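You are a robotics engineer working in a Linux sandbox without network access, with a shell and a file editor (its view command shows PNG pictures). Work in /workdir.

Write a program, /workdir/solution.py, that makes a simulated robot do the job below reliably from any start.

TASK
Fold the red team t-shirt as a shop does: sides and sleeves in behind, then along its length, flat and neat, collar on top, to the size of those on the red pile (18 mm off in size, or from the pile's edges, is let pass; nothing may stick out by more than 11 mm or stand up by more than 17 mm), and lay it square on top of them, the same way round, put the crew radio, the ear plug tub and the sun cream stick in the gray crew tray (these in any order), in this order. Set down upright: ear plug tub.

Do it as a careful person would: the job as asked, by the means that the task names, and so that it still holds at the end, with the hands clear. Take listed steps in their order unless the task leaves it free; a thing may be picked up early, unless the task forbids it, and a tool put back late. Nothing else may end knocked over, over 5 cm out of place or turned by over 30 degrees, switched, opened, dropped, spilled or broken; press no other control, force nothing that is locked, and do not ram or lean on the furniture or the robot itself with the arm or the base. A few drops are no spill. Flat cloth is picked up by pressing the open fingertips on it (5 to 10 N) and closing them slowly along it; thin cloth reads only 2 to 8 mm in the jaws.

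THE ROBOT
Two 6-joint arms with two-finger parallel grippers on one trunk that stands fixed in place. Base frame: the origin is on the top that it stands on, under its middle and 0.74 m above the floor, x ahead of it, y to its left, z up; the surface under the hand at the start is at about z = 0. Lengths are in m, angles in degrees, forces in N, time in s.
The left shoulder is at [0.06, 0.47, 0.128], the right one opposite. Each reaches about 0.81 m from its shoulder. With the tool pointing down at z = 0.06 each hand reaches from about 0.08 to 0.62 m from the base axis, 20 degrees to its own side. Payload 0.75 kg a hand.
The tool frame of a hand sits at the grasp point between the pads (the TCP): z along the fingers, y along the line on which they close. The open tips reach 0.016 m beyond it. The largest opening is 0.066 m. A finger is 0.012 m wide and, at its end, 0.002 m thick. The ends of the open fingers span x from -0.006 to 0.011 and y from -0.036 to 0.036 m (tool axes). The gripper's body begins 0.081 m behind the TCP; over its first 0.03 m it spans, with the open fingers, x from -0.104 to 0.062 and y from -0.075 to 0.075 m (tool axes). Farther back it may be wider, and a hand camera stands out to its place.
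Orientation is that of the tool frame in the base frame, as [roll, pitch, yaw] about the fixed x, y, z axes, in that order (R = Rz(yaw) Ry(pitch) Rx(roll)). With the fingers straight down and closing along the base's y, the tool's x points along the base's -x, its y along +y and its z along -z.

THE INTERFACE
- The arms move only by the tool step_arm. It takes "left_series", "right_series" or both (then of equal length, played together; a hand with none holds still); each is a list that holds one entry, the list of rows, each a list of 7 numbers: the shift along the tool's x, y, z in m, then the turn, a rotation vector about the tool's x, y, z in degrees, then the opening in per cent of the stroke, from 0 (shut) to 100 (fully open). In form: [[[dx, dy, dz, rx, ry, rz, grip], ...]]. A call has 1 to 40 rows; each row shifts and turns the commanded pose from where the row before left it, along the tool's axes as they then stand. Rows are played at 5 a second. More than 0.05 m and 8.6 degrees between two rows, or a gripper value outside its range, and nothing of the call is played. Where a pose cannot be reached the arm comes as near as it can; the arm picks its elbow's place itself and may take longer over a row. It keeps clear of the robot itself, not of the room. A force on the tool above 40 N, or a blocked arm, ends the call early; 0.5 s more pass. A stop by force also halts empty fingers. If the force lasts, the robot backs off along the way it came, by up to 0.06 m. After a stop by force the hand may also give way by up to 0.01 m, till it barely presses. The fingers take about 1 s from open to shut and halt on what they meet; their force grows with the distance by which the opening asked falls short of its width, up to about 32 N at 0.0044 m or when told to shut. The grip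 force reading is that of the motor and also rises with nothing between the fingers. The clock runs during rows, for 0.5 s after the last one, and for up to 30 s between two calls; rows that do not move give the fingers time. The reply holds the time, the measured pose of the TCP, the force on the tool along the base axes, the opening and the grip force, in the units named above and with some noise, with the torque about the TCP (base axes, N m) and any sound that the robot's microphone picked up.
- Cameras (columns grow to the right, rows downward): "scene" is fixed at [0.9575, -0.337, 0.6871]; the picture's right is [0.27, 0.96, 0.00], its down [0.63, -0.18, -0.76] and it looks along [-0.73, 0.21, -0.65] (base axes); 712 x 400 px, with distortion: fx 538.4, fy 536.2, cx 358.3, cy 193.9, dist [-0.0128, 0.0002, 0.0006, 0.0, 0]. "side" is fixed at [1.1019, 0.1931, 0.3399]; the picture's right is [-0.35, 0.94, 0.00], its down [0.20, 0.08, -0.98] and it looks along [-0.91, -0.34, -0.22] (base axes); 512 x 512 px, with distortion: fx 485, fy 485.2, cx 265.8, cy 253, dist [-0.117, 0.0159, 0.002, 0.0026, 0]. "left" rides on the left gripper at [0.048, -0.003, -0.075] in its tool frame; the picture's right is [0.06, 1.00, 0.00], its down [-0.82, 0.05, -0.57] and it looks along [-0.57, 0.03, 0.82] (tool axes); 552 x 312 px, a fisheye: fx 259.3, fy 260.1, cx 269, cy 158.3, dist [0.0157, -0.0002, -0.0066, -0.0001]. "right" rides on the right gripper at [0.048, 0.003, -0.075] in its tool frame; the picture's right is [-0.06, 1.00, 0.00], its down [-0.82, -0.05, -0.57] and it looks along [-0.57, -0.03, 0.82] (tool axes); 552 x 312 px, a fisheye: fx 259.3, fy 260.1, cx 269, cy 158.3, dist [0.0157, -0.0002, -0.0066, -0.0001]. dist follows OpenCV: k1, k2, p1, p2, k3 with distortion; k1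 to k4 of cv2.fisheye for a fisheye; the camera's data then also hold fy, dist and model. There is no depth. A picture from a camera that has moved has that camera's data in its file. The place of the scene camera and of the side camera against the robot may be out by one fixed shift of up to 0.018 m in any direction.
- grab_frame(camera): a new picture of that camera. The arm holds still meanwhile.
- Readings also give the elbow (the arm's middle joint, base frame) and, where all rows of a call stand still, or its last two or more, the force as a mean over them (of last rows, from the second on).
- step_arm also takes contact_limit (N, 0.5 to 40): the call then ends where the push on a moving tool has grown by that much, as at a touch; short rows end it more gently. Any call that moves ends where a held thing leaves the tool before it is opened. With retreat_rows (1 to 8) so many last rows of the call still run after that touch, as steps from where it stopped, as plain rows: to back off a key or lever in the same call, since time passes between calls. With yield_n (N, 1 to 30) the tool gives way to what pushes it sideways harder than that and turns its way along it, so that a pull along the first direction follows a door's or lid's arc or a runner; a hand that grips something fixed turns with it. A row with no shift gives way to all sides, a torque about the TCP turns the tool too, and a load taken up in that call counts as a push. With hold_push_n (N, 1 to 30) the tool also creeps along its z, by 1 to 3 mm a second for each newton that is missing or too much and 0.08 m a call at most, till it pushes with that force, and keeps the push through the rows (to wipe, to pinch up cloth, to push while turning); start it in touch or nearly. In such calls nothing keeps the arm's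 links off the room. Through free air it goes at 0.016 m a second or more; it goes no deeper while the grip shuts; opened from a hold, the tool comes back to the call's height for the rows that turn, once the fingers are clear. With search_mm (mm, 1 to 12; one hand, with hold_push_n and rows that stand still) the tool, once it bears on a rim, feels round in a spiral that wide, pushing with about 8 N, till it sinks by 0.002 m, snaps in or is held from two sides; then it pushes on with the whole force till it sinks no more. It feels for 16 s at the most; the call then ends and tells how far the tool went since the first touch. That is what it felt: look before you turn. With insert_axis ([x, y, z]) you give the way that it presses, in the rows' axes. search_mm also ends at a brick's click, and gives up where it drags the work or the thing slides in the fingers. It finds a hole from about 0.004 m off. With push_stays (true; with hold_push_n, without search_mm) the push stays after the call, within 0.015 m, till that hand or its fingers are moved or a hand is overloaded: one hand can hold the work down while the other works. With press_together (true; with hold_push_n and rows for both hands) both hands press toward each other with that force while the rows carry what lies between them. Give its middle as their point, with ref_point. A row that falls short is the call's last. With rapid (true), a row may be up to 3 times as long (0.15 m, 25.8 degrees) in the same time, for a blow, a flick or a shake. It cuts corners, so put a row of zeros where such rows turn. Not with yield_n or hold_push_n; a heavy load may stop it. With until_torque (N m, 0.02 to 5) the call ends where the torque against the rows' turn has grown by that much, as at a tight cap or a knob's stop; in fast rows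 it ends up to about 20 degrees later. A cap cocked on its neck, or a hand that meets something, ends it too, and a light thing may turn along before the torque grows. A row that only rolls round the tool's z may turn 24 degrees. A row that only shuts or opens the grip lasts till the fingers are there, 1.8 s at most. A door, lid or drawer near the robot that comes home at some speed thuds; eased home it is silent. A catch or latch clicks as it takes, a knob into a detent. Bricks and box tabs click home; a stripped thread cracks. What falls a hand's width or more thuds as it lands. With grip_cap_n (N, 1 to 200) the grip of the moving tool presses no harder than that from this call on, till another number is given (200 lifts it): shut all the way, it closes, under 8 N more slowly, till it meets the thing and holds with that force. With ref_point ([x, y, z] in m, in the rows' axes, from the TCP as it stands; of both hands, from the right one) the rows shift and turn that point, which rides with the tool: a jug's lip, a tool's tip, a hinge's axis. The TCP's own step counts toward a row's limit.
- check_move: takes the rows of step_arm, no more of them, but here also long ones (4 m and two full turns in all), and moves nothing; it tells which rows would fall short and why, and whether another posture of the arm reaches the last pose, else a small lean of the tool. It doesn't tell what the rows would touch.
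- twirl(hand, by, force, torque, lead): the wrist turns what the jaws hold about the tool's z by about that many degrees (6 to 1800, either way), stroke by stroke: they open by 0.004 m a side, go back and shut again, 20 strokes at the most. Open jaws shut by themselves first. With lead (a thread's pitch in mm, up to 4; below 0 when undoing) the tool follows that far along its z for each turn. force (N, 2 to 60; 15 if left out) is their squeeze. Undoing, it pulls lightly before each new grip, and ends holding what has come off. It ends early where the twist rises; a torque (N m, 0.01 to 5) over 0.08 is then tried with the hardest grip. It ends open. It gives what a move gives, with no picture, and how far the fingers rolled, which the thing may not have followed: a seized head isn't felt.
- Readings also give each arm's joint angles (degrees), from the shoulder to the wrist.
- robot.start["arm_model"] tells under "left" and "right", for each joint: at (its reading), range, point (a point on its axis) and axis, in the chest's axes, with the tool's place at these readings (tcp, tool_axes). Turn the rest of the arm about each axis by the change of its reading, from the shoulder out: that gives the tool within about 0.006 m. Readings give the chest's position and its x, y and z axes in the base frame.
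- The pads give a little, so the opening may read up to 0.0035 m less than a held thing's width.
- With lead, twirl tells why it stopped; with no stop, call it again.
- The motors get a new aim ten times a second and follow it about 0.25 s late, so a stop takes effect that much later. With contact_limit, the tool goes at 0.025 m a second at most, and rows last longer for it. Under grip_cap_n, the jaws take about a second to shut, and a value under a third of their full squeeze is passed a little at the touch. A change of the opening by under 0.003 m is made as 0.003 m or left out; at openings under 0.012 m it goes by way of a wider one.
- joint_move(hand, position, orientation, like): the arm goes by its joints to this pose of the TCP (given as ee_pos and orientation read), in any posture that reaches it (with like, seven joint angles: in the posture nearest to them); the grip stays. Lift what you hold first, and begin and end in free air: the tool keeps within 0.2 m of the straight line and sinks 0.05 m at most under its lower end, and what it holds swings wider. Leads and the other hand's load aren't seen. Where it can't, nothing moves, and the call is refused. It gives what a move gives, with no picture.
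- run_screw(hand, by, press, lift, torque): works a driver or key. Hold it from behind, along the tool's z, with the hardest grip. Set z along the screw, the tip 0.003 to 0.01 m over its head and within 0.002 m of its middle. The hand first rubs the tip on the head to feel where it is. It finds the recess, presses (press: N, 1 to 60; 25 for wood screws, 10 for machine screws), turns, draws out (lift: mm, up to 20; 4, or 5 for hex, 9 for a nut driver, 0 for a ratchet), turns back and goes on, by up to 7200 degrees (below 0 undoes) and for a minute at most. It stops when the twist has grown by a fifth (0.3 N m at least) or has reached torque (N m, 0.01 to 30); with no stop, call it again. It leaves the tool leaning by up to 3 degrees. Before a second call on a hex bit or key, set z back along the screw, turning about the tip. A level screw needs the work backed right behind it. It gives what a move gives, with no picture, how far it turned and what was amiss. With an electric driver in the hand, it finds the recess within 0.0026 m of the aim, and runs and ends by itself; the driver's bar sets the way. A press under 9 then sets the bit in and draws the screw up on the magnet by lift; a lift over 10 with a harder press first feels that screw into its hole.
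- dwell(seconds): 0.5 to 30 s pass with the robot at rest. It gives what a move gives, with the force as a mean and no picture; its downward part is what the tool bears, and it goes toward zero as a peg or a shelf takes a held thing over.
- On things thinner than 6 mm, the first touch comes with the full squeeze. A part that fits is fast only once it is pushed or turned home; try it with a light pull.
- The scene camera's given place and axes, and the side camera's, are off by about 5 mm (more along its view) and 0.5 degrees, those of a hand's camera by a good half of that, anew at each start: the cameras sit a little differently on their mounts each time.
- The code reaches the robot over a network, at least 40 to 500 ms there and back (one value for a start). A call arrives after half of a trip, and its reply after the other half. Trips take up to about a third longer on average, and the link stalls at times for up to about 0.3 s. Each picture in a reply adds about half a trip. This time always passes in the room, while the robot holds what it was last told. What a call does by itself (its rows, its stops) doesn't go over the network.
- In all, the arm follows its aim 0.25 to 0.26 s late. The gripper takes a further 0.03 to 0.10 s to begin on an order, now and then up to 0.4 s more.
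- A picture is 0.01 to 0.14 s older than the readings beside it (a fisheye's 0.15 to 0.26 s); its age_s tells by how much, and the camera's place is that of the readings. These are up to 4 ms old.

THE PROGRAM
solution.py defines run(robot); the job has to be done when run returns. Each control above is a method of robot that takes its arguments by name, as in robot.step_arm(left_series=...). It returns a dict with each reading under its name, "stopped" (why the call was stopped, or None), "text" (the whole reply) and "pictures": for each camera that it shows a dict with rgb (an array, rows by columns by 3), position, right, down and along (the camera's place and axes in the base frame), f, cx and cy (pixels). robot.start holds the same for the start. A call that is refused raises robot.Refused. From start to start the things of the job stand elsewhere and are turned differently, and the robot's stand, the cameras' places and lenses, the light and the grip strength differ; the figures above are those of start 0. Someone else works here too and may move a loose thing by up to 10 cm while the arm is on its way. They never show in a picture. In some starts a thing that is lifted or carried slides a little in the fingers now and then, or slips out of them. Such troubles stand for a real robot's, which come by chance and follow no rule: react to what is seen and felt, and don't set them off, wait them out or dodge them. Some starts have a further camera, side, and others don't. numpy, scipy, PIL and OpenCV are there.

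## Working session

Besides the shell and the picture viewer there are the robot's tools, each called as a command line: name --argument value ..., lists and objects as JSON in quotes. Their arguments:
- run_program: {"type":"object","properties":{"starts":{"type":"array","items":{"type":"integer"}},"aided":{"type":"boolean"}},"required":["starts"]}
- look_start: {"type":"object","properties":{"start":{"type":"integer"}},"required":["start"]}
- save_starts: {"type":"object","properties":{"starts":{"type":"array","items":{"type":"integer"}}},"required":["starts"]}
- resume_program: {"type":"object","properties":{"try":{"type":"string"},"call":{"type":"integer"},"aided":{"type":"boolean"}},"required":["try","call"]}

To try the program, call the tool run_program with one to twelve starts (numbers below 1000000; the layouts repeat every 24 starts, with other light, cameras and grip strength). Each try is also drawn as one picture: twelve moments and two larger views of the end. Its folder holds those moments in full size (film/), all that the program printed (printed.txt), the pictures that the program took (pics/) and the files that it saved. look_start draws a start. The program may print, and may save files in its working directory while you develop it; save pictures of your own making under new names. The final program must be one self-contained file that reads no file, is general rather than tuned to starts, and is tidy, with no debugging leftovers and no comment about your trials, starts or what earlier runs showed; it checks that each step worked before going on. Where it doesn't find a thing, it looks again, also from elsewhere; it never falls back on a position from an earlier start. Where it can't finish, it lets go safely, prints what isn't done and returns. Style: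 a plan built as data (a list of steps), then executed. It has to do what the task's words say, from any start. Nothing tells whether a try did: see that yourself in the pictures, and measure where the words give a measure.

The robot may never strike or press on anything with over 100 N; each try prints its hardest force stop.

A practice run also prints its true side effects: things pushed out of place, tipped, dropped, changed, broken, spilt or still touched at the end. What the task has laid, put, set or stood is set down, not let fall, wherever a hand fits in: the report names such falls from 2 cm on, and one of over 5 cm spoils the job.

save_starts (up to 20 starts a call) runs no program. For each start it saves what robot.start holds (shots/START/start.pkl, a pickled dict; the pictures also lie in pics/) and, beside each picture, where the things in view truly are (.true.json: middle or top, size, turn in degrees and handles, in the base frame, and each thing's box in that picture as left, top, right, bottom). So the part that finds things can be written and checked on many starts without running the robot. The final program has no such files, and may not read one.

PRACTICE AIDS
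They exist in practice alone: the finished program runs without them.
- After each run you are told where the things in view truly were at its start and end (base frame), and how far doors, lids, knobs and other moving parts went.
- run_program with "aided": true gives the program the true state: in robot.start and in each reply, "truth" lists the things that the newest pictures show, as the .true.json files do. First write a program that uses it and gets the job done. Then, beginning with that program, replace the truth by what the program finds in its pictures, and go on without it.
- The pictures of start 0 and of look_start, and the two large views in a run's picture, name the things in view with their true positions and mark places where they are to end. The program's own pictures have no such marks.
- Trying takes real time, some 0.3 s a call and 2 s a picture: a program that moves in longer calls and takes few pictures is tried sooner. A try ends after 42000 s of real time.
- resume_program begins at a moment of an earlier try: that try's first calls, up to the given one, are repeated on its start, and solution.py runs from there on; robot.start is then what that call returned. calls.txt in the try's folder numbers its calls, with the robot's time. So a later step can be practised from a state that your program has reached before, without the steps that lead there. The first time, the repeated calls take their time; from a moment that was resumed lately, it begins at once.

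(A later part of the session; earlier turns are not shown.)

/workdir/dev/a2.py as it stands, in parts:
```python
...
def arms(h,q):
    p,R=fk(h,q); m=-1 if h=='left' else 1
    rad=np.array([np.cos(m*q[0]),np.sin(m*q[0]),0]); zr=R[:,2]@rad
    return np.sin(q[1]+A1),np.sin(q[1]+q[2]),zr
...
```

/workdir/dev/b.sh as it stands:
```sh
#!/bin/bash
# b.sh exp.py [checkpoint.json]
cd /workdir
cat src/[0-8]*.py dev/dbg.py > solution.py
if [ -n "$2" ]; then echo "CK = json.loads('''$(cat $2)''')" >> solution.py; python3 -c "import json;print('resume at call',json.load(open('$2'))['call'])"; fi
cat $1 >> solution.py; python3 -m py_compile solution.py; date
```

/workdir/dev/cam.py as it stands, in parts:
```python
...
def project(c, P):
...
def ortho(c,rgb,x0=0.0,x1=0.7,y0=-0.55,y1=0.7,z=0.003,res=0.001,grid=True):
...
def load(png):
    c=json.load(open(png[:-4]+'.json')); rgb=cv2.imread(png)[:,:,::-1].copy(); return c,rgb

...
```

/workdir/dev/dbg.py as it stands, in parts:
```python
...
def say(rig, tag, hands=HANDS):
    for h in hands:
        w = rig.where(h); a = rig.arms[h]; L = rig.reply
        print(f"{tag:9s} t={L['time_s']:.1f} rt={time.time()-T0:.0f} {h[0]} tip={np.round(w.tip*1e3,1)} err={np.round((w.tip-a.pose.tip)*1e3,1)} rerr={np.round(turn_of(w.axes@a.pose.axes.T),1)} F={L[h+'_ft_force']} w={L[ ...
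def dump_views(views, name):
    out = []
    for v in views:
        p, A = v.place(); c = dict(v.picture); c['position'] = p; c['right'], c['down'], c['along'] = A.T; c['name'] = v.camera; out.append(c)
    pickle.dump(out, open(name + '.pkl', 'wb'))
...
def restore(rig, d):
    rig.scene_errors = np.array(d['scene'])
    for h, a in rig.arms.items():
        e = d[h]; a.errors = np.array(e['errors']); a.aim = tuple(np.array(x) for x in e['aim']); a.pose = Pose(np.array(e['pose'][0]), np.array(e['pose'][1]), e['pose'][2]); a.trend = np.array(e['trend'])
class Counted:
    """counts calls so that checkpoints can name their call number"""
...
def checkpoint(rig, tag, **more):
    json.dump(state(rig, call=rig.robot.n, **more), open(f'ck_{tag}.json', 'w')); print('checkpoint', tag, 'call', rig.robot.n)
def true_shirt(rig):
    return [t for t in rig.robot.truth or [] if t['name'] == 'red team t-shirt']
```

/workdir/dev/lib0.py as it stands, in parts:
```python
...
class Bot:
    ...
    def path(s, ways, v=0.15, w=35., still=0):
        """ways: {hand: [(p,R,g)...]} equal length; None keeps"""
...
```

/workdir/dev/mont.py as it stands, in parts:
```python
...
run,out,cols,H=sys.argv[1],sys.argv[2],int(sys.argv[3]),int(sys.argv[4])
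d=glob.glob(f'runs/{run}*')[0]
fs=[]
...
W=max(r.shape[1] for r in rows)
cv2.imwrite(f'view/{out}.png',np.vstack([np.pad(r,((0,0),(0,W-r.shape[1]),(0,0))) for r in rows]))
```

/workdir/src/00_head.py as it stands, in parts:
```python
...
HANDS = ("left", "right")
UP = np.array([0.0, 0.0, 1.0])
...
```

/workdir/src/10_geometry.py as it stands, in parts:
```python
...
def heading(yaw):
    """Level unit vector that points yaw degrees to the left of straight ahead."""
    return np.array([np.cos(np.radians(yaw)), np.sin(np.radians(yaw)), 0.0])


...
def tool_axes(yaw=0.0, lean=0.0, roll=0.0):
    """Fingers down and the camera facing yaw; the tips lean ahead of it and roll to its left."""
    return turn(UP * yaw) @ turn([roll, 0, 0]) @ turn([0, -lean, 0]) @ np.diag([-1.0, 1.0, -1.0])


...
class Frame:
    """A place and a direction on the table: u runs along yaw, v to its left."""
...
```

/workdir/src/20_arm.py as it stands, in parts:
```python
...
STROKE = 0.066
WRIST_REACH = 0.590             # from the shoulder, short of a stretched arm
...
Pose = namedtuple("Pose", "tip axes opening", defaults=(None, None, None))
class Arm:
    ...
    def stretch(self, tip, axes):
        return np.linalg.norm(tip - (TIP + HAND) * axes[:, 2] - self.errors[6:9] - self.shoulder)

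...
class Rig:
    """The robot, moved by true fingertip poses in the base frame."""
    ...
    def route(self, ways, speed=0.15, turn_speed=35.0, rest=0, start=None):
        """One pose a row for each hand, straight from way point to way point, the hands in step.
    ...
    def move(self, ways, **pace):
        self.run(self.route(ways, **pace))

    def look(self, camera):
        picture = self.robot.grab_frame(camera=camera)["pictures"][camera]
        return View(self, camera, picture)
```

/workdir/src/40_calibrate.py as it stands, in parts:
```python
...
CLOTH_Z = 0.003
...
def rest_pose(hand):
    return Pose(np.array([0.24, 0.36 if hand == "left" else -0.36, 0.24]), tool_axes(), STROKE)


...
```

View /workdir/start0/pics/000_scene.png

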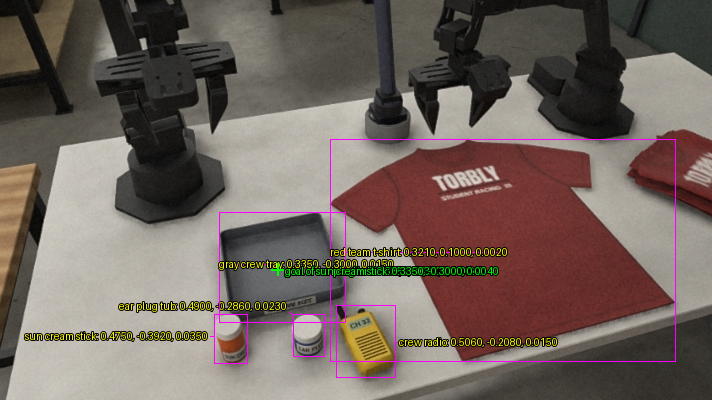

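View /workdir/runs/005_start15/film.png

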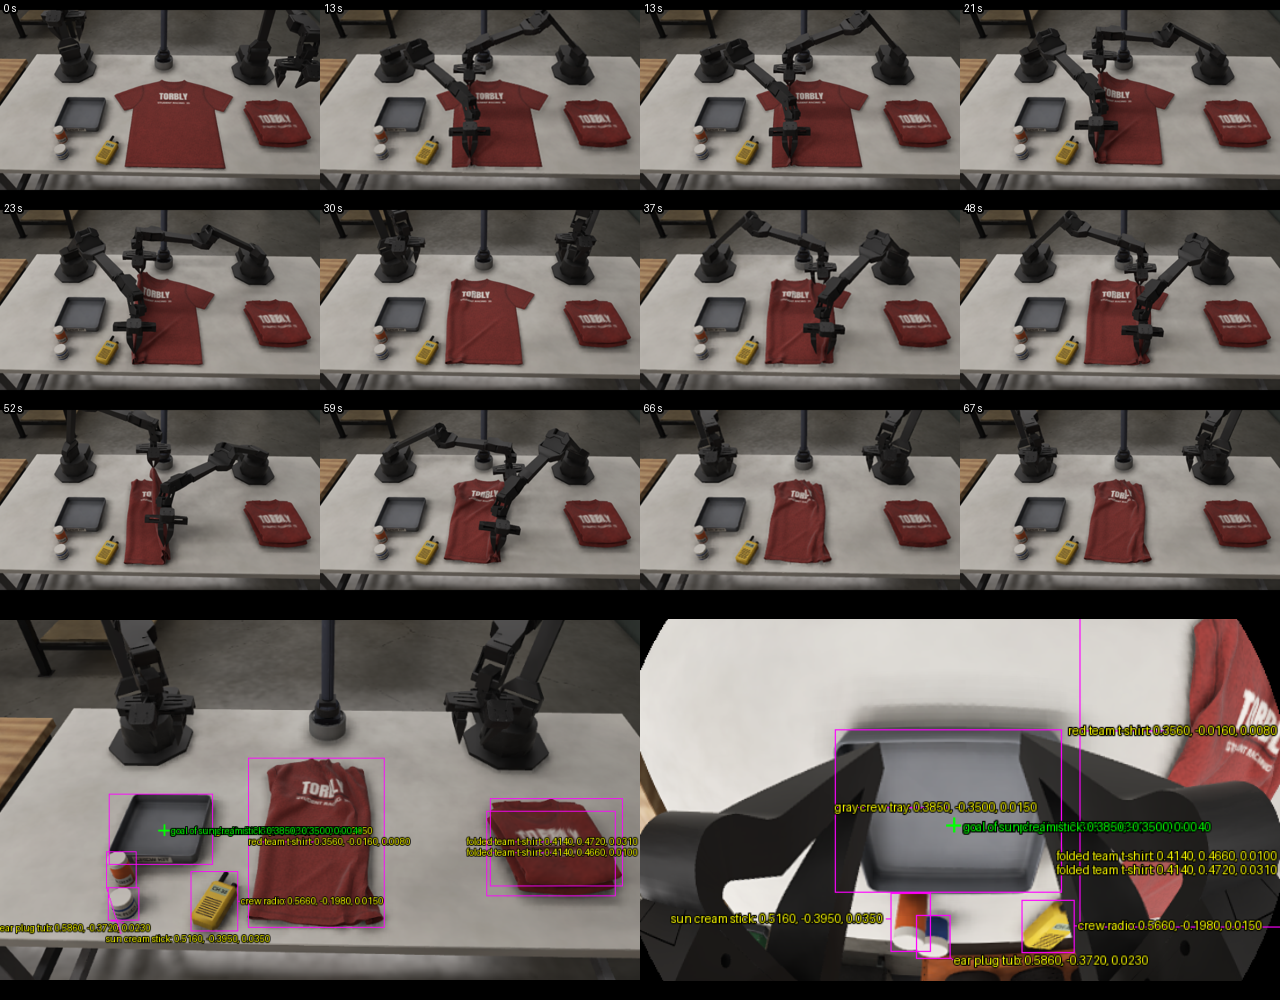

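```bash
cd /workdir && cat runs/005_start15/printed.txt | cut -c1-220 | head -60; ls runs/005_start15/pics | head -80; cat shots/15/pics/*scene*.true.json | head -120
```

```text
above      t=3.8 rt=3 r p=[ 0.5909 -0.0607  0.1117] err=[-0.9 -3.2 68.6] rerr=[-0.6  0.9  0. ] F=[-3.6, -4.5, 0.4] w=0.041 g=0.0
above      t=3.8 rt=3 l p=[ 0.1882 -0.056   0.1089] err=[ 2.2  1.5 62.9] rerr=[ 0.9 -0.4 -0.3] F=[-2.2, 11.8, -2.6] w=0.041 g=0.1
near       t=6.8 rt=5 r p=[ 0.5918 -0.0567  0.0327] err=[-1.2 -2.5 72. ] rerr=[ 0.   0.4 -0.1] F=[2.7, 1.3, 1.8] w=0.041 g=0.0
near       t=6.8 rt=5 l p=[ 0.1874 -0.0579  0.0366] err=[ 3.7  1.4 67.5] rerr=[ 0.6 -0.5 -0.1] F=[0.8, -1.2, 3.6] w=0.041 g=0.0
press      t=9.7 rt=29 r p=[ 0.5944 -0.0545  0.0177] err=[ 1.3  0.5 84.6] rerr=[ 0.7 -1.2  0. ] F=[-2.8, -2.7, 10.7] w=0.0401 g=0.1
press      t=9.7 rt=29 l p=[ 0.1877 -0.0588  0.0176] err=[ 5.6  0.2 77.1] rerr=[-0.2 -1.   0.1] F=[0.7, -3.7, 15.6] w=0.0391 g=0.8
closed     t=12.9 rt=105 r p=[ 0.5912 -0.05    0.0174] err=[-1.9  5.  84.5] rerr=[ 0.7 -1.3  0.8] F=[-2.4, -1.8, 8.9] w=0.0036 g=22.3
closed     t=12.9 rt=105 l p=[ 0.1882 -0.0594  0.0169] err=[ 6.1 -0.4 76.6] rerr=[-0.5 -1.1  0.3] F=[-0.3, 2.8, 9.5] w=0.0032 g=21.9
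up         t=16.9 rt=216 l p=[ 0.1848 -0.0172  0.1838] err=[ -2.1 -93.2 -47.2] rerr=[ 1.8 -0.6  0.5] F=[3.6, -13.8, 2.1] w=0.0032 g=22.3
up         t=16.9 rt=216 r p=[ 0.5877 -0.0469  0.133 ] err=[  8.2 -36.9  -2.9] rerr=[-0.2  8.1  0.1] F=[-4.1, -4.1, 0.4] w=0.0036 g=22.5
mid        t=20.5 rt=278 l p=[ 0.1844 -0.0972  0.0918] err=[  1.9 -80.7 -32.8] rerr=[ 0.9 -0.8  0.3] F=[0.0, 5.1, -0.9] w=0.0032 g=22.6
mid        t=20.5 rt=278 r p=[ 0.5896 -0.0974  0.0531] err=[ -1.3 -39.9 -19.9] rerr=[-1.3  9.  -0.1] F=[12.8, 13.0, -1.7] w=0.0036 g=22.1
down       t=22.3 rt=306 l p=[ 0.184 -0.098  0.089] err=[ 3.1 11.  61. ] rerr=[ 0.9 -0.8  0.3] F=[0.0, 4.0, 1.2] w=0.0032 g=21.4
down       t=22.3 rt=306 r p=[ 0.5889 -0.1047  0.0452] err=[-7.   0.3 20.1] rerr=[-1.3  3.8 -0. ] F=[13.0, 11.9, -2.3] w=0.0036 g=21.6
let go     t=25.6 rt=348 l p=[ 0.1817 -0.0989  0.0897] err=[  0.8  35.1 -38.3] rerr=[ 0.8 -0.8  0.1] F=[0.1, 2.8, 0.8] w=0.0201 g=0.2
let go     t=25.6 rt=348 r p=[ 0.5896 -0.1115  0.0485] err=[ -6.3  18.5 -76.6] rerr=[-1.4  3.9 -0.2] F=[13.0, 11.8, -2.7] w=0.0196 g=0.0
{'name': 'red team t-shirt', 'centre': [0.36, -0.009, 0.005], 'corners': [[0.617, 0.151, 0.009], [0.228, 0.24, 0.002], [0.178, -0.157, 0.026], [0.62, -0.13, 0.004]], 'top_z': 0.04, 'own_corners': [[0.614, -0.074, 0.002],
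above      t=34.8 rt=376 l p=[0.5809 0.1093 0.0193] err=[  1.9  32.8 -24.6] rerr=[-0.1 -1.5 -0.4] F=[4.1, -3.6, 9.2] w=0.0395 g=0.3
above      t=34.8 rt=376 r p=[0.1676 0.0979 0.0209] err=[ -4.4  21.4 -25.1] rerr=[0.9 1.6 0.2] F=[-1.6, -2.1, 16.7] w=0.0393 g=2.2
near       t=37.4 rt=415 l p=[0.5745 0.0817 0.0206] err=[ -2.2  37.9 -33.6] rerr=[ 0.6 -0.3  0.3] F=[-8.4, 8.9, 0.6] w=0.0395 g=0.1
near       t=37.4 rt=415 r p=[0.1676 0.0768 0.0208] err=[ -9.2  21.9 -36.3] rerr=[0.4 2.  0.5] F=[0.1, 4.7, 7.9] w=0.0393 g=0.1
press      t=39.9 rt=459 l p=[0.5832 0.0738 0.0196] err=[  2.   35.4 -19.8] rerr=[-0.1 -1.6 -0.1] F=[-8.5, 8.5, 10.0] w=0.0397 g=0.7
press      t=39.9 rt=459 r p=[0.1687 0.0785 0.0206] err=[-13.1  24.1 -23.7] rerr=[1.1 1.9 0.4] F=[-0.9, 5.5, 19.0] w=0.0391 g=1.7
closed     t=47.9 rt=582 l p=[0.5851 0.0748 0.0188] err=[  3.9  36.4 -20.4] rerr=[-0.1 -1.4 -0.1] F=[-8.2, 9.4, 8.6] w=0.007 g=4.0
closed     t=47.9 rt=582 r p=[0.1742 0.077  0.0204] err=[ -7.6  22.6 -23.7] rerr=[1.4 1.9 0.6] F=[-2.3, -9.2, 16.6] w=0.0036 g=22.2
up         t=52.0 rt=649 l p=[0.5725 0.0157 0.0711] err=[  5.1  72.3 -65.8] rerr=[0.2 3.  0.1] F=[-4.0, 4.8, 0.5] w=0.0034 g=21.8
up         t=52.0 rt=649 r p=[ 0.1832 -0.0486  0.1355] err=[ -3.3  82.  -95.5] rerr=[-1.1  2.6  0.1] F=[3.5, 8.6, -0.7] w=0.0034 g=22.0
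mid        t=55.5 rt=699 l p=[0.5721 0.0454 0.0208] err=[ -6.8  54.5 -53.1] rerr=[-0.7  1.4 -1.6] F=[6.3, -10.2, 9.4] w=0.0034 g=22.3
mid        t=55.5 rt=699 r p=[0.1734 0.0373 0.0368] err=[ -8.8  75.4 -87.8] rerr=[-1.   2.4  0.3] F=[-1.6, -9.6, 0.8] w=0.0034 g=21.7
  stopped: stopped in row 6 (right hand): the force on the tool passed its limit at 40 N (the readings are from after the stop); the commanded pose is now the measured one
down       t=58.3 rt=751 l p=[0.5749 0.0581 0.0231] err=[0. 0. 0.] rerr=[0. 0. 0.] F=[-8.9, 8.8, 0.1] w=0.0034 g=22.5
down       t=58.3 rt=751 r p=[0.1824 0.1236 0.0218] err=[0. 0. 0.] rerr=[0. 0. 0.] F=[4.0, 14.5, 3.8] w=0.0034 g=21.9
let go     t=61.4 rt=808 l p=[0.5736 0.0745 0.0204] err=[  -1.3   -8.6 -102.7] rerr=[0.9 0.8 0.1] F=[10.2, -10.8, -1.4] w=0.0424 g=0.0
let go     t=61.4 rt=808 r p=[0.1838 0.1312 0.0297] err=[  1.4 -17.4 -92.1] rerr=[0.1 0.1 0.1] F=[-1.4, -8.1, 0.0] w=0.0426 g=0.1
{'name': 'red team t-shirt', 'centre': [0.356, -0.016, 0.008], 'corners': [[0.6, 0.112, 0.008], [0.171, 0.088, 0.006], [0.17, -0.132, 0.007], [0.601, -0.138, 0.013]], 'top_z': 0.035, 'own_corners': [[0.602, -0.078, 0.002
000_left.json
000_left.png
000_right.json
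000_right.png
000_scene.json
000_scene.png
000_side.json
000_side.png
004_right.json
004_right.png
005_left.json
005_left.png
009_scene.json
009_scene.png
010_side.json
010_side.png
011_left.json
011_left.png
012_right.json
012_right.png
014_scene.json
014_scene.png
015_side.json
015_side.png
016_left.json
016_left.png
017_right.json
017_right.png
019_scene.json
019_scene.png
020_side.json
020_side.png
022_scene.json
022_scene.png
023_side.json
023_side.png
024_left.json
024_left.png
025_right.json
025_right.png
027_left.json
027_left.png
028_right.json
028_right.png
031_scene.json
031_scene.png
032_side.json
032_side.png
036_left.json
036_left.png
037_right.json
037_right.png
041_scene.json
041_scene.png
042_side.json
042_side.png
043_left.json
043_left.png
044_right.json
044_right.png
046_scene.json
046_scene.png
047_side.json
047_side.png
048_left.json
048_left.png
049_right.json
049_right.png
051_scene.json
051_scene.png
052_side.json
052_side.png
054_scene.json
054_scene.png
055_side.json
055_side.png
056_left.json
056_left.png
057_right.json
057_right.png
{"time_s": 0.0, "things": [{"name": "red team t-shirt", "centre": [0.371, 0.05, 0.002], "corners": [[0.631, 0.232, 0.003], [0.244, 0.324, 0.003], [0.244, -0.224, 0.003], [0.631, -0.132, 0.002]], "top_z": 0.007, "own_corners": [[0.631, -0.132, 0.002], [0.631, 0.232, 0.003], [0.244, 0.324, 0.003], [0.244, -0.224, 0.003]], "lies_open": 1.0, "neck": [0.147, 0.05, 0.002], "box": [255, 155, 518, 353]}, {"name": "crew radio", "centre": [0.566, -0.198, 0.015], "size": [0.052, 0.12, 0.03], "yaw": 71.0, "tilt": 0, "foot_top_z": [0.0, 0.03], "box": [212, 279, 264, 345]}, {"name": "gray crew tray", "top": [0.385, -0.35, 0.004], "size": [0.174, 0.174], "yaw": 90.0}, {"name": "ear plug tub", "centre": [0.586, -0.372, 0.023], "size":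 [0.042, 0.042, 0.045], "yaw": 115.0, "tilt": 0, "foot_top_z": [0.0, 0.045], "box": [120, 297, 154, 333]}, {"name": "sun cream stick", "centre": [0.516, -0.395, 0.035], "size": [0.036, 0.036, 0.07], "yaw": 90.0, "tilt": 0, "foot_top_z": [0.0, 0.07], "box": [118, 257, 151, 297]}, {"name": "folded team t-shirt", "centre": [0.414, 0.472, 0.031], "size": [0.215, 0.244, 0.021], "yaw": 95.0, "tilt": 0, "foot_top_z": [0.021, 0.041], "box": [545, 198, 692, 295]}, {"name": "folded team t-shirt", "centre": [0.414, 0.466, 0.01], "size": [0.215, 0.244, 0.021], "yaw": 92.0, "tilt": 0, "foot_top_z": [-0.002, 0.022], "box": [541, 212, 684, 306]}, {"name": "gray crew tray", "centre": [0.385, -0.35, 0.015], "size": [0.18, 0.18, 0.03], "yaw": 90.0, "tilt": 0, "foot_top_z": [0.0, 0.03], "box": [121, 193, 236, 271]}]}
```

```bash
cd /workdir && cat > dev/e6.py <<'EOF'

PRESS_DEPTH = 0.008

def lean_to_reach(arm, tip, yaw, margin=0.004):
    for lean in range(0, 46):
        if arm.stretch(tip, tool_axes(yaw, lean)) <= WRIST_REACH - margin:
            break
    return lean

def pinch(rig, grips, opening=0.036, layers=1):
    rig.move({h: [Pose(p.tip + 0.10 * UP, p.axes, opening), Pose(p.tip + 0.02 * UP)] for h, p in grips.items()}, speed=0.2, rest=1)
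    say(rig, 'above', grips)
    rows = rig.route({h: [Pose(p.tip - PRESS_DEPTH * UP)] for h, p in grips.items()}, speed=0.05, rest=1)
    for h in rows:
        last = rows[h][-1]
        rows[h] += [last._replace(opening=o, tip=last.tip + 0.0002 * (-1) ** i * UP) for i, o in enumerate([*np.arange(opening - 0.006, 0.0125, -0.006), 0, 0, 0])]
    rig.run(rows)
    say(rig, 'closed', grips)

def snap(rig, tag, *cams):
    dump_views([rig.look(c) for c in cams], tag)

def side_fold(rig, shirt, s, v_line, drag, tag, u_s=0.055, u_h=0.455, h_s=0.19, h_h=0.09, i_s=0.15, i_h=0.06):
    hem, top = ('right', 'left') if s < 0 else ('left', 'right')
    at = {hem: shirt.at(u_h, v_line, CLOTH_Z), top: shirt.at(u_s, v_line, CLOTH_Z)}
    lean = {h: lean_to_reach(rig.arms[h], at[h], shirt.yaw) for h in at}
    print('lean', lean)
    pinch(rig, {h: Pose(at[h], tool_axes(shirt.yaw, lean[h])) for h in at})
    span = u_h - u_s + 0.003
    def both(in_s, z_s, in_h, z_h, f):
        du = np.sqrt(span ** 2 - (in_s - in_h) ** 2 - (z_s - z_h) ** 2)
        uh = u_h + 0.01 * f
        tilt = np.degrees(np.arctan2(z_s - z_h, du)); yaw = shirt.yaw + np.degrees(np.arctan2(s * (in_s - in_h), du))
        return {hem: Pose(shirt.at(uh, v_line - s * in_h, z_h), tool_axes(yaw, lean[hem] - tilt * 0.5, -s * 25 * f)),
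                top: Pose(shirt.at(uh - du, v_line - s * in_s, z_s), tool_axes(yaw, lean[top] - tilt))}
    early = max(0, drag - 0.03)
    i_s -= early; i_h -= early
    def ways(points): return {h: [p[h] for p in points] for h in at}
    rig.move(ways([both(i_s * f ** 1.6, 0.008 + (h_s - 0.008) * f, i_h * f ** 1.6, 0.008 + (h_h - 0.008) * f, f) for f in (0.0, 0.2, 0.45, 0.72, 1.0)]), speed=0.17)
    say(rig, 'up'); snap(rig, tag + '_up', 'scene', 'side')
    pts = [both(i_s + (-drag - i_s) * a, h_s + (0.013 - h_s) * b, i_h + (-drag - i_h) * a, h_h + (0.013 - h_h) * b, 1 - 0.6 * a) for a, b in ((0.25, 0.15), (0.55, 0.55), (0.85, 0.93), (1, 1))]
    rig.move(ways(pts), speed=0.15)
    say(rig, 'down'); snap(rig, tag + '_down', 'scene', 'side', 'left', 'right')
    out = s * heading(shirt.yaw + 90)
    rig.move({h: [Pose(p.tip + 0.004 * out, None, 0.018), Pose(p.tip + 0.012 * out, None, 0.024), Pose(p.tip + 0.022 * out + 0.006 * UP), Pose(p.tip + 0.03 * out + 0.03 * UP), Pose(p.tip + 0.03 * out + 0.12 * UP)] for h, p in pts[-1].items()}, speed=0.12)
    say(rig, 'free')
    rig.move({h: [rest_pose(h)] for h in HANDS}, speed=0.22)
    snap(rig, tag + '_end', 'scene', 'side'); print(true_shirt(rig))

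def run(robot):
    rig = Rig(Counted(robot, CK['call'])); restore(rig, CK)
    shirt = Frame(*CK['shirt'])
    drag = max(0.02, shirt.y + 0.01)
    side_fold(rig, shirt, -1, -0.1075, drag, 'r')
    vs = []
    for h, u, v, z, yaw in (('left', 0.10, 0.0, 0.22, 0), ('left', 0.25, 0.12, 0.2, -60), ('right', 0.25, -0.2, 0.2, 60), ('right', 0.28, -0.15, 0.15, 0)):
        rig.move({h: [Pose(shirt.at(u, v, z), tool_axes(yaw, -10), STROKE)]}, speed=0.22, rest=2); vs.append(rig.look(h))
        rig.move({h: [rest_pose(h)]}, speed=0.22)
    dump_views(vs, 'r_looks')
    checkpoint(rig, 'r', shirt=[shirt.x, shirt.y - drag, shirt.yaw])
EOF
dev/b.sh dev/e6.py runs/008_start15/ck_cal.json
```

```text
resume at call 43
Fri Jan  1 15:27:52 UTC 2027
```

resume_program --try "008_start15" --call 43 --aided true

```text
start 15: the program ran to its end; ended at 115 s after 26 calls; force stops 0; side effects: none; picture: runs/009_start15/film.png
truly, at the start (base frame, m): red team t-shirt middle [0.371, 0.05, 0.002], its own corners (two of the hem, then the upper outer ends) [[0.631, -0.132, 0.002], [0.631, 0.232, 0.003], [0.244, 0.324, 0.003], [0.244, -0.224, 0.003]], the middle of its top edge [0.147, 0.05, 0.002], 100% lying open; crew radio middle [0.566, -0.198, 0.015], turned 71.0 degrees; gray crew tray top [0.385, -0.35, 0.004], turned 90.0 degrees; ear plug tub middle [0.586, -0.372, 0.023], turned 115.0 degrees; sun cream stick middle [0.516, -0.395, 0.035], turned 90.0 degrees; folded team t-shirt middle [0.414, 0.472, 0.031], turned 95.0 degrees; folded team t-shirt middle [0.414, 0.466, 0.01], turned 92.0 degrees; gray crew tray middle [0.385, -0.35, 0.015], turned 90.0 degrees
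truly, at the end (base frame, m): red team t-shirt middle [0.372, 0.001, 0.005], its own corners (two of the hem, then the upper outer ends) [[0.622, -0.135, 0.002], [0.63, 0.157, 0.004], [0.241, 0.248, 0.002], [0.239, 0.002, 0.001]], the middle of its top edge [0.153, -0.03, 0.002], 81% lying open; crew radio middle [0.566, -0.198, 0.015], turned 71.0 degrees; gray crew tray top [0.385, -0.35, 0.004], turned 90.0 degrees; ear plug tub middle [0.586, -0.372, 0.023], turned 115.0 degrees; sun cream stick middle [0.516, -0.395, 0.035], turned 90.0 degrees; gray crew tray middle [0.385, -0.35, 0.015], turned 90.0 degrees; folded team t-shirt middle [0.414, 0.472, 0.031], turned 95.0 degrees; folded team t-shirt middle [0.414, 0.466, 0.01], turned 92.0 degrees
lean {'right': 33, 'left': 0}
above     t=73.5 rt=44 r tip=[589.7 -58.6  24.2] err=[0.5 2.2 1.2] rerr=[ 0.3  0.1 -0. ] F=[1.8, 2.2, 1.9] w=0.0359 g=0.1
above     t=73.5 rt=44 l tip=[188.  -59.2  26.3] err=[-1.2 -0.7  3.3] rerr=[ 0.1 -0.  -0. ] F=[0.5, -1.3, 3.6] w=0.0359 g=0.0
closed    t=76.3 rt=65 r tip=[592.8 -57.6   6.8] err=[ 3.6  3.1 12. ] rerr=[ 0.4 -1.3  0.5] F=[6.7, 6.6, 10.1] w=0.0072 g=2.0
closed    t=76.3 rt=65 l tip=[189.3 -59.8   1. ] err=[ 0.1 -1.4  6.2] rerr=[-0.4 -0.1  0.2] F=[1.2, -4.1, 11.1] w=0.0036 g=16.0
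up        t=79.1 rt=91 l tip=[221.6  62.6 190.2] err=[1.5 0.6 0.2] rerr=[-0.  -0.3  0.2] F=[0.7, -0.2, -4.0] w=0.0036 g=15.5
up        t=79.1 rt=91 r tip=[597.6 -29.8  90.4] err=[-1.7  0.4  0.4] rerr=[-0.1  0.1  0.2] F=[0.5, 1.0, -4.0] w=0.003 g=21.2
down      t=82.6 rt=120 l tip=[ 191.7 -117.    13.8] err=[1.8 0.8 0.8] rerr=[ 0.1  0.2 -0.2] F=[-3.0, 12.7, 0.8] w=0.0036 g=15.7
down      t=82.6 rt=120 r tip=[ 591.6 -117.5   14.1] err=[-1.2  2.7  1.1] rerr=[ 0.1 -0.   0. ] F=[10.1, 7.9, -2.4] w=0.003 g=21.0
free      t=87.0 rt=152 l tip=[ 189.9 -147.6  132.3] err=[ 0.3  0.2 -0.7] rerr=[0.2 0.2 0.3] F=[1.0, -6.5, -1.7] w=0.0241 g=0.0
free      t=87.0 rt=152 r tip=[ 592.2 -152.8  133.4] err=[-0.4 -2.7  0.4] rerr=[-0.1  0.2 -0.7] F=[1.8, 0.8, -3.9] w=0.0239 g=0.2
[{'name': 'red team t-shirt', 'centre': [0.372, 0.001, 0.005], 'corners': [[0.241, 0.248, 0.002], [0.171, -0.138, 0.01], [0.616, -0.163, 0.011], [0.63, 0.157, 0.004]], 'top_z': 0.032, 'own_corners': [[0.622, -0.135, 0.002], [0.63, 0.157, 0.004], [0.241, 0.248, 0.002], [0.239, 0.002, 0.001]], 'lies_open': 0.81, 'neck': [0.153, -0.03, 0.002]}]
checkpoint r call 69
```

```bash
cd /workdir && cat > dev/sv.py <<'EOF'
import sys, glob, pickle, cv2, numpy as np
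sys.path.insert(0,'dev'); from cam import *
# sv.py run out cols H item...   item = tag:index[:o[:z]] (o = ortho)   env X0 X1 Y0 Y1
import os
run,out,cols,H=sys.argv[1],sys.argv[2],int(sys.argv[3]),int(sys.argv[4])
d=sorted(glob.glob(f'runs/{run}*'))[0]
B=[float(x) for x in os.environ.get('B','0.05,0.68,-0.25,0.35').split(',')]
CR=os.environ.get('CR')
ims=[]
for it in sys.argv[5:]:
    p=it.split(':'); vs=pickle.load(open(f'{d}/{p[0]}.pkl','rb'))
    for i in (range(len(vs)) if len(p)<2 or p[1]=='' else [int(p[1])]):
        c=vs[i]; im=c['rgb']
        if len(p)>2: im=ortho(c,im,*B,z=float(p[3]) if len(p)>3 else 0.004,res=(B[1]-B[0])/H)
        elif CR and c['name'] in ('scene','side'):
            a=[float(x) for x in CR.split(',')]
            P=project(c,[[x,y,z] for x in B[:2] for y in B[2:] for z in (0,a[0])]); lo=np.maximum(P.min(0),0).astype(int); hi=P.max(0).astype(int)
            im=im[lo[1]:hi[1],lo[0]:hi[0]]
        im=cv2.resize(im,(int(im.shape[1]*H/im.shape[0]),H),interpolation=cv2.INTER_CUBIC)
        im=np.clip(255*(im/255.)**0.8*1.15,0,255).astype(np.uint8)[:,:,::-1].copy()
        cv2.putText(im,f'{p[0]}:{i} {c["name"]}',(4,H-8),0,0.5,(0,255,255),1); ims.append(im)
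rows=[np.hstack(ims[i:i+cols]) for i in range(0,len(ims),cols)]
W=max(r.shape[1] for r in rows)
cv2.imwrite(f'view/{out}.png',np.vstack([np.pad(r,((0,0),(0,W-r.shape[1]),(0,0))) for r in rows]))
EOF
CR=0.2 python3 dev/sv.py 009 a 3 420 r_up r_down:0 r_down:1 r_end r_end:0:o r_looks:1 r_looks:2
```

```text
(no output)
```

View /workdir/view/a.png

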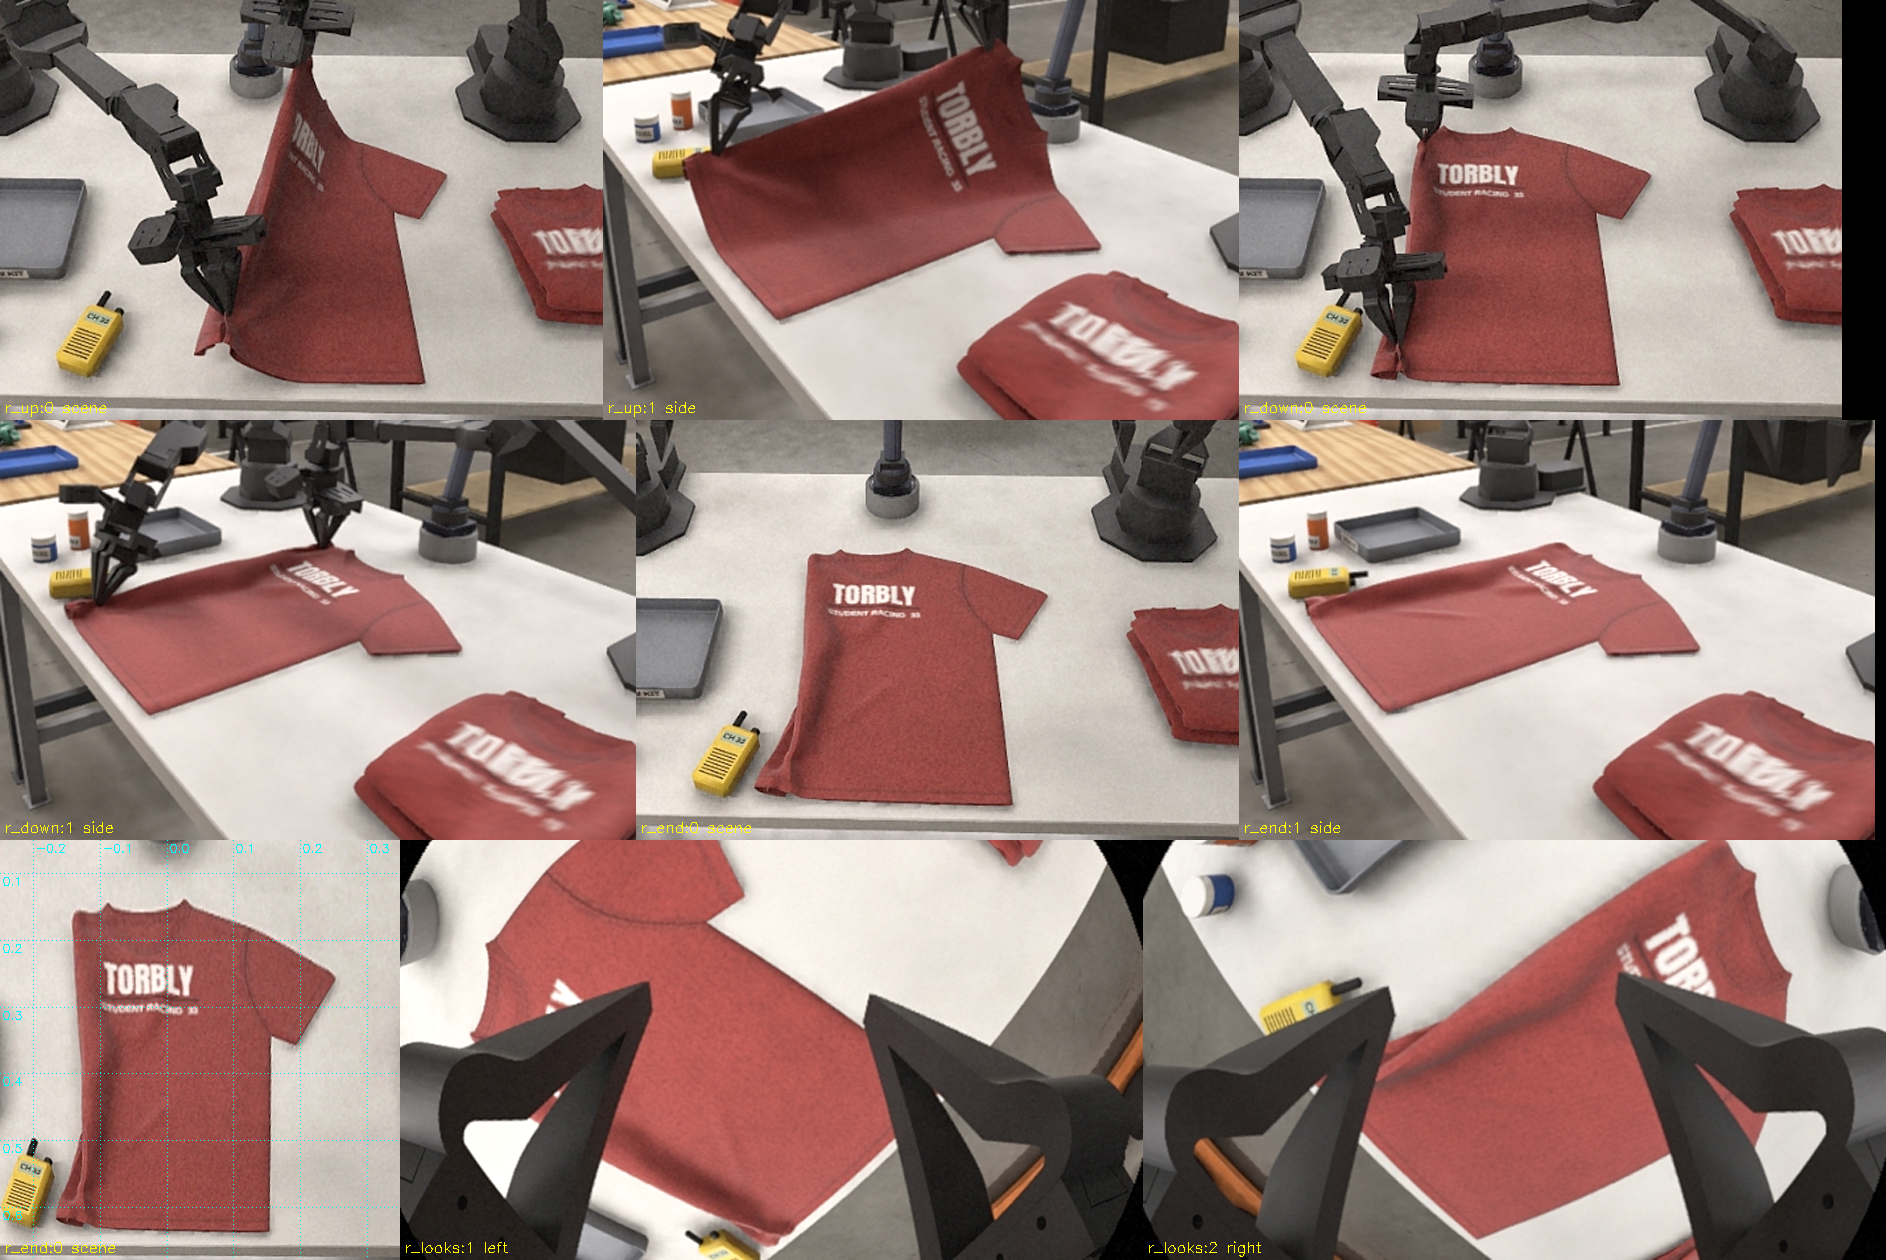

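```bash
cd /workdir && cat > dev/fold_common.py <<'EOF'

PRESS_DEPTH = 0.008

def lean_to_reach(arm, tip, yaw, margin=0.004):
    for lean in range(0, 46):
        if arm.stretch(tip, tool_axes(yaw, lean)) <= WRIST_REACH - margin:
            break
    return lean

def pinch(rig, grips, opening=0.036, depth=PRESS_DEPTH):
    rig.move({h: [Pose(p.tip + 0.10 * UP, p.axes, opening), Pose(p.tip + 0.025 * UP)] for h, p in grips.items()}, speed=0.2, rest=1)
    say(rig, 'above', grips)
    rows = rig.route({h: [Pose(p.tip - depth * UP)] for h, p in grips.items()}, speed=0.05, rest=1)
    for h in rows:
        last = rows[h][-1]
        rows[h] += [last._replace(opening=o, tip=last.tip + 0.0002 * (-1) ** i * UP) for i, o in enumerate([*np.arange(opening - 0.006, 0.0125, -0.006), 0, 0, 0, 0, 0])]
    rig.run(rows)
    say(rig, 'closed', grips)

def snap(rig, tag, *cams):
    dump_views([rig.look(c) for c in cams], tag)

def looks(rig, tag, items):
    vs = []
    for h, p, yaw, lean in items:
        rig.move({h: [Pose(np.array(p, float), tool_axes(yaw, lean), STROKE)]}, speed=0.22, rest=2); vs.append(rig.look(h))
        rig.move({h: [rest_pose(h)]}, speed=0.22)
    dump_views(vs, tag)

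def side_fold(rig, shirt, s, v_line, drag, tag, u_s=0.055, u_h=0.465, h_s=0.19, h_h=0.105, t_s=0.20, t_h=0.135, roll=30, film=True,
              path=((0.12, 0.14), (0.4, 0.62), (0.6, 0.76), (0.8, 0.88), (1, 1))):
    hem, top = ('right', 'left') if s < 0 else ('left', 'right')
    at = {hem: shirt.at(u_h, v_line, CLOTH_Z), top: shirt.at(u_s, v_line, CLOTH_Z)}
    lean = {h: lean_to_reach(rig.arms[h], at[h], shirt.yaw) for h in at}
    print('lean', lean)
    pinch(rig, {h: Pose(at[h], tool_axes(shirt.yaw, lean[h])) for h in at})
    span = u_h - u_s + 0.003
    def both(in_s, z_s, in_h, z_h, f, r):
        du = np.sqrt(span ** 2 - (in_s - in_h) ** 2 - (z_s - z_h) ** 2)
        uh = u_h + 0.005 * f
        tilt = np.degrees(np.arctan2(z_s - z_h, du)); yaw = shirt.yaw + np.degrees(np.arctan2(s * (in_s - in_h), du))
        return {hem: Pose(shirt.at(uh, v_line - s * in_h, z_h), tool_axes(yaw, lean[hem] - tilt * 0.5, -s * r)),
                top: Pose(shirt.at(uh - du, v_line - s * in_s, z_s), tool_axes(yaw, lean[top] - tilt))}
    i_s, i_h = t_s - drag, t_h - drag
    def ways(points): return {h: [p[h] for p in points] for h in at}
    rig.move(ways([both(i_s * f ** 1.6, 0.008 + (h_s - 0.008) * f, i_h * f ** 1.6, 0.008 + (h_h - 0.008) * f, f, roll * f) for f in (0.0, 0.2, 0.45, 0.72, 1.0)]), speed=0.17)
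    say(rig, 'up')
    if film: snap(rig, tag + '_up', 'scene', 'side')
    pts = [both(i_s - t_s * a, h_s + (0.013 - h_s) * b, i_h - t_h * a, h_h + (0.013 - h_h) * b, 1 - a, roll * min(1, 2.4 - 2 * a)) for a, b in path]
    if film:
        rig.move(ways(pts[:2]), speed=0.15); snap(rig, tag + '_m1', 'scene')
        rig.move(ways(pts[2:3]), speed=0.15); snap(rig, tag + '_m2', 'scene')
        rig.move(ways(pts[3:]), speed=0.15)
        snap(rig, tag + '_down', 'scene', 'side')
    else:
        rig.move(ways(pts), speed=0.15)
    say(rig, 'down')
    out = s * heading(shirt.yaw + 90)
    rig.move({h: [Pose(p.tip + 0.004 * out, None, 0.018), Pose(p.tip + 0.012 * out, None, 0.024), Pose(p.tip + 0.022 * out + 0.006 * UP), Pose(p.tip + 0.03 * out + 0.03 * UP), Pose(p.tip + 0.03 * out + 0.12 * UP)] for h, p in pts[-1].items()}, speed=0.12)
    rig.move({h: [rest_pose(h)] for h in HANDS}, speed=0.22)
    snap(rig, tag + '_end', 'scene', 'side'); print(true_shirt(rig))
EOF
cat > dev/b.sh <<'EOF'
#!/bin/bash
# b.sh exp.py [checkpoint.json]
cd /workdir
cat src/[0-8]*.py dev/dbg.py dev/fold_common.py > solution.py
if [ -n "$2" ]; then echo "CK = json.loads('''$(cat $2)''')" >> solution.py; python3 -c "import json;print('resume at call',json.load(open('$2'))['call'])"; fi
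cat $1 >> solution.py; python3 -m py_compile solution.py; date
EOF
cat > dev/e7.py <<'EOF'
def run(robot):
    rig = Rig(Counted(robot, CK['call'])); restore(rig, CK)
    shirt = Frame(*CK['shirt'])
    side_fold(rig, shirt, -1, -0.1075, 0.04, 'r')
    looks(rig, 'r_looks', [('right', (0.38, -0.25, 0.08), 80, 15)])
    checkpoint(rig, 'r', shirt=[shirt.x, shirt.y - 0.06, shirt.yaw])
EOF
dev/b.sh dev/e7.py runs/008_start15/ck_cal.json
```

```text
resume at call 43
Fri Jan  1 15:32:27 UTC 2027
```

resume_program --try "008_start15" --call 43 --aided true

```text
start 15: the program ran to its end; ended at 102 s after 19 calls; force stops 0; side effects: none; picture: runs/010_start15/film.png
truly, at the start (base frame, m): red team t-shirt middle [0.371, 0.05, 0.002], its own corners (two of the hem, then the upper outer ends) [[0.631, -0.132, 0.002], [0.631, 0.232, 0.003], [0.244, 0.324, 0.003], [0.244, -0.224, 0.003]], the middle of its top edge [0.147, 0.05, 0.002], 100% lying open; crew radio middle [0.566, -0.198, 0.015], turned 71.0 degrees; gray crew tray top [0.385, -0.35, 0.004], turned 90.0 degrees; ear plug tub middle [0.586, -0.372, 0.023], turned 115.0 degrees; sun cream stick middle [0.516, -0.395, 0.035], turned 90.0 degrees; folded team t-shirt middle [0.414, 0.472, 0.031], turned 95.0 degrees; folded team t-shirt middle [0.414, 0.466, 0.01], turned 92.0 degrees; gray crew tray middle [0.385, -0.35, 0.015], turned 90.0 degrees
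truly, at the end (base frame, m): red team t-shirt middle [0.368, 0.026, 0.004], its own corners (two of the hem, then the upper outer ends) [[0.626, -0.058, 0.002], [0.626, 0.18, 0.003], [0.238, 0.269, 0.002], [0.236, 0.037, 0.001]], the middle of its top edge [0.147, -0.007, 0.002], 80% lying open; crew radio middle [0.566, -0.198, 0.015], turned 71.0 degrees; gray crew tray top [0.385, -0.35, 0.004], turned 90.0 degrees; ear plug tub middle [0.586, -0.372, 0.023], turned 115.0 degrees; sun cream stick middle [0.516, -0.395, 0.035], turned 90.0 degrees; gray crew tray middle [0.385, -0.35, 0.015], turned 90.0 degrees; folded team t-shirt middle [0.414, 0.472, 0.031], turned 95.0 degrees; folded team t-shirt middle [0.414, 0.466, 0.01], turned 92.0 degrees
lean {'right': 36, 'left': 0}
above     t=73.7 rt=4 r tip=[598.2 -59.8  27.2] err=[-1.   1.1 -0.8] rerr=[-0.   0.  -0.2] F=[-6.2, -6.0, 0.0] w=0.0359 g=0.1
above     t=73.7 rt=4 l tip=[188.9 -59.6  30.2] err=[-0.2 -1.1  2.2] rerr=[-0.  -0.2  0.1] F=[0.6, -1.3, 3.6] w=0.0359 g=0.0
closed    t=77.1 rt=31 r tip=[601.4 -56.8   7.3] err=[ 2.2  4.  12.5] rerr=[ 0.3 -1.7  0.5] F=[6.1, 6.8, 10.8] w=0.0034 g=17.8
closed    t=77.1 rt=31 l tip=[189.9 -60.3   1. ] err=[ 0.7 -1.8  6.2] rerr=[-0.5 -0.2  0.2] F=[1.1, -2.5, 7.9] w=0.0034 g=22.3
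up        t=80.2 rt=66 l tip=[208.3 101.9 190.7] err=[2.  0.4 0.7] rerr=[ 0.1 -0.3  0.4] F=[4.3, -7.2, 0.8] w=0.0034 g=22.0
up        t=80.2 rt=66 r tip=[602.7  34.4 108.8] err=[-2.   0.2  3.8] rerr=[-0.1  0.   0.1] F=[-7.6, -7.2, -1.6] w=0.0032 g=18.2
down      t=87.0 rt=141 l tip=[187.6 -96.6  13.6] err=[1.6 1.8 0.6] rerr=[ 0.3  0.1 -0. ] F=[0.5, 4.0, -0.2] w=0.0034 g=22.1
down      t=87.0 rt=141 r tip=[597.1 -99.4  13.9] err=[-1.9  1.4  0.9] rerr=[ 0.3  0.2 -0.1] F=[-6.2, -4.7, 1.4] w=0.0032 g=17.7
[{'name': 'red team t-shirt', 'centre': [0.368, 0.026, 0.004], 'corners': [[0.626, 0.18, 0.003], [0.238, 0.269, 0.002], [0.161, -0.107, 0.015], [0.623, -0.113, 0.013]], 'top_z': 0.022, 'own_corners': [[0.626, -0.058, 0.002], [0.626, 0.18, 0.003], [0.238, 0.269, 0.002], [0.236, 0.037, 0.001]], 'lies_open': 0.8, 'neck': [0.147, -0.007, 0.002]}]
checkpoint r call 62
```

```bash
cd /workdir && CR=0.2 python3 dev/sv.py 010 a 3 420 r_up:0 r_m1 r_m2 r_down:0 r_end r_end:0:o r_looks
```

```text
(no output)
```

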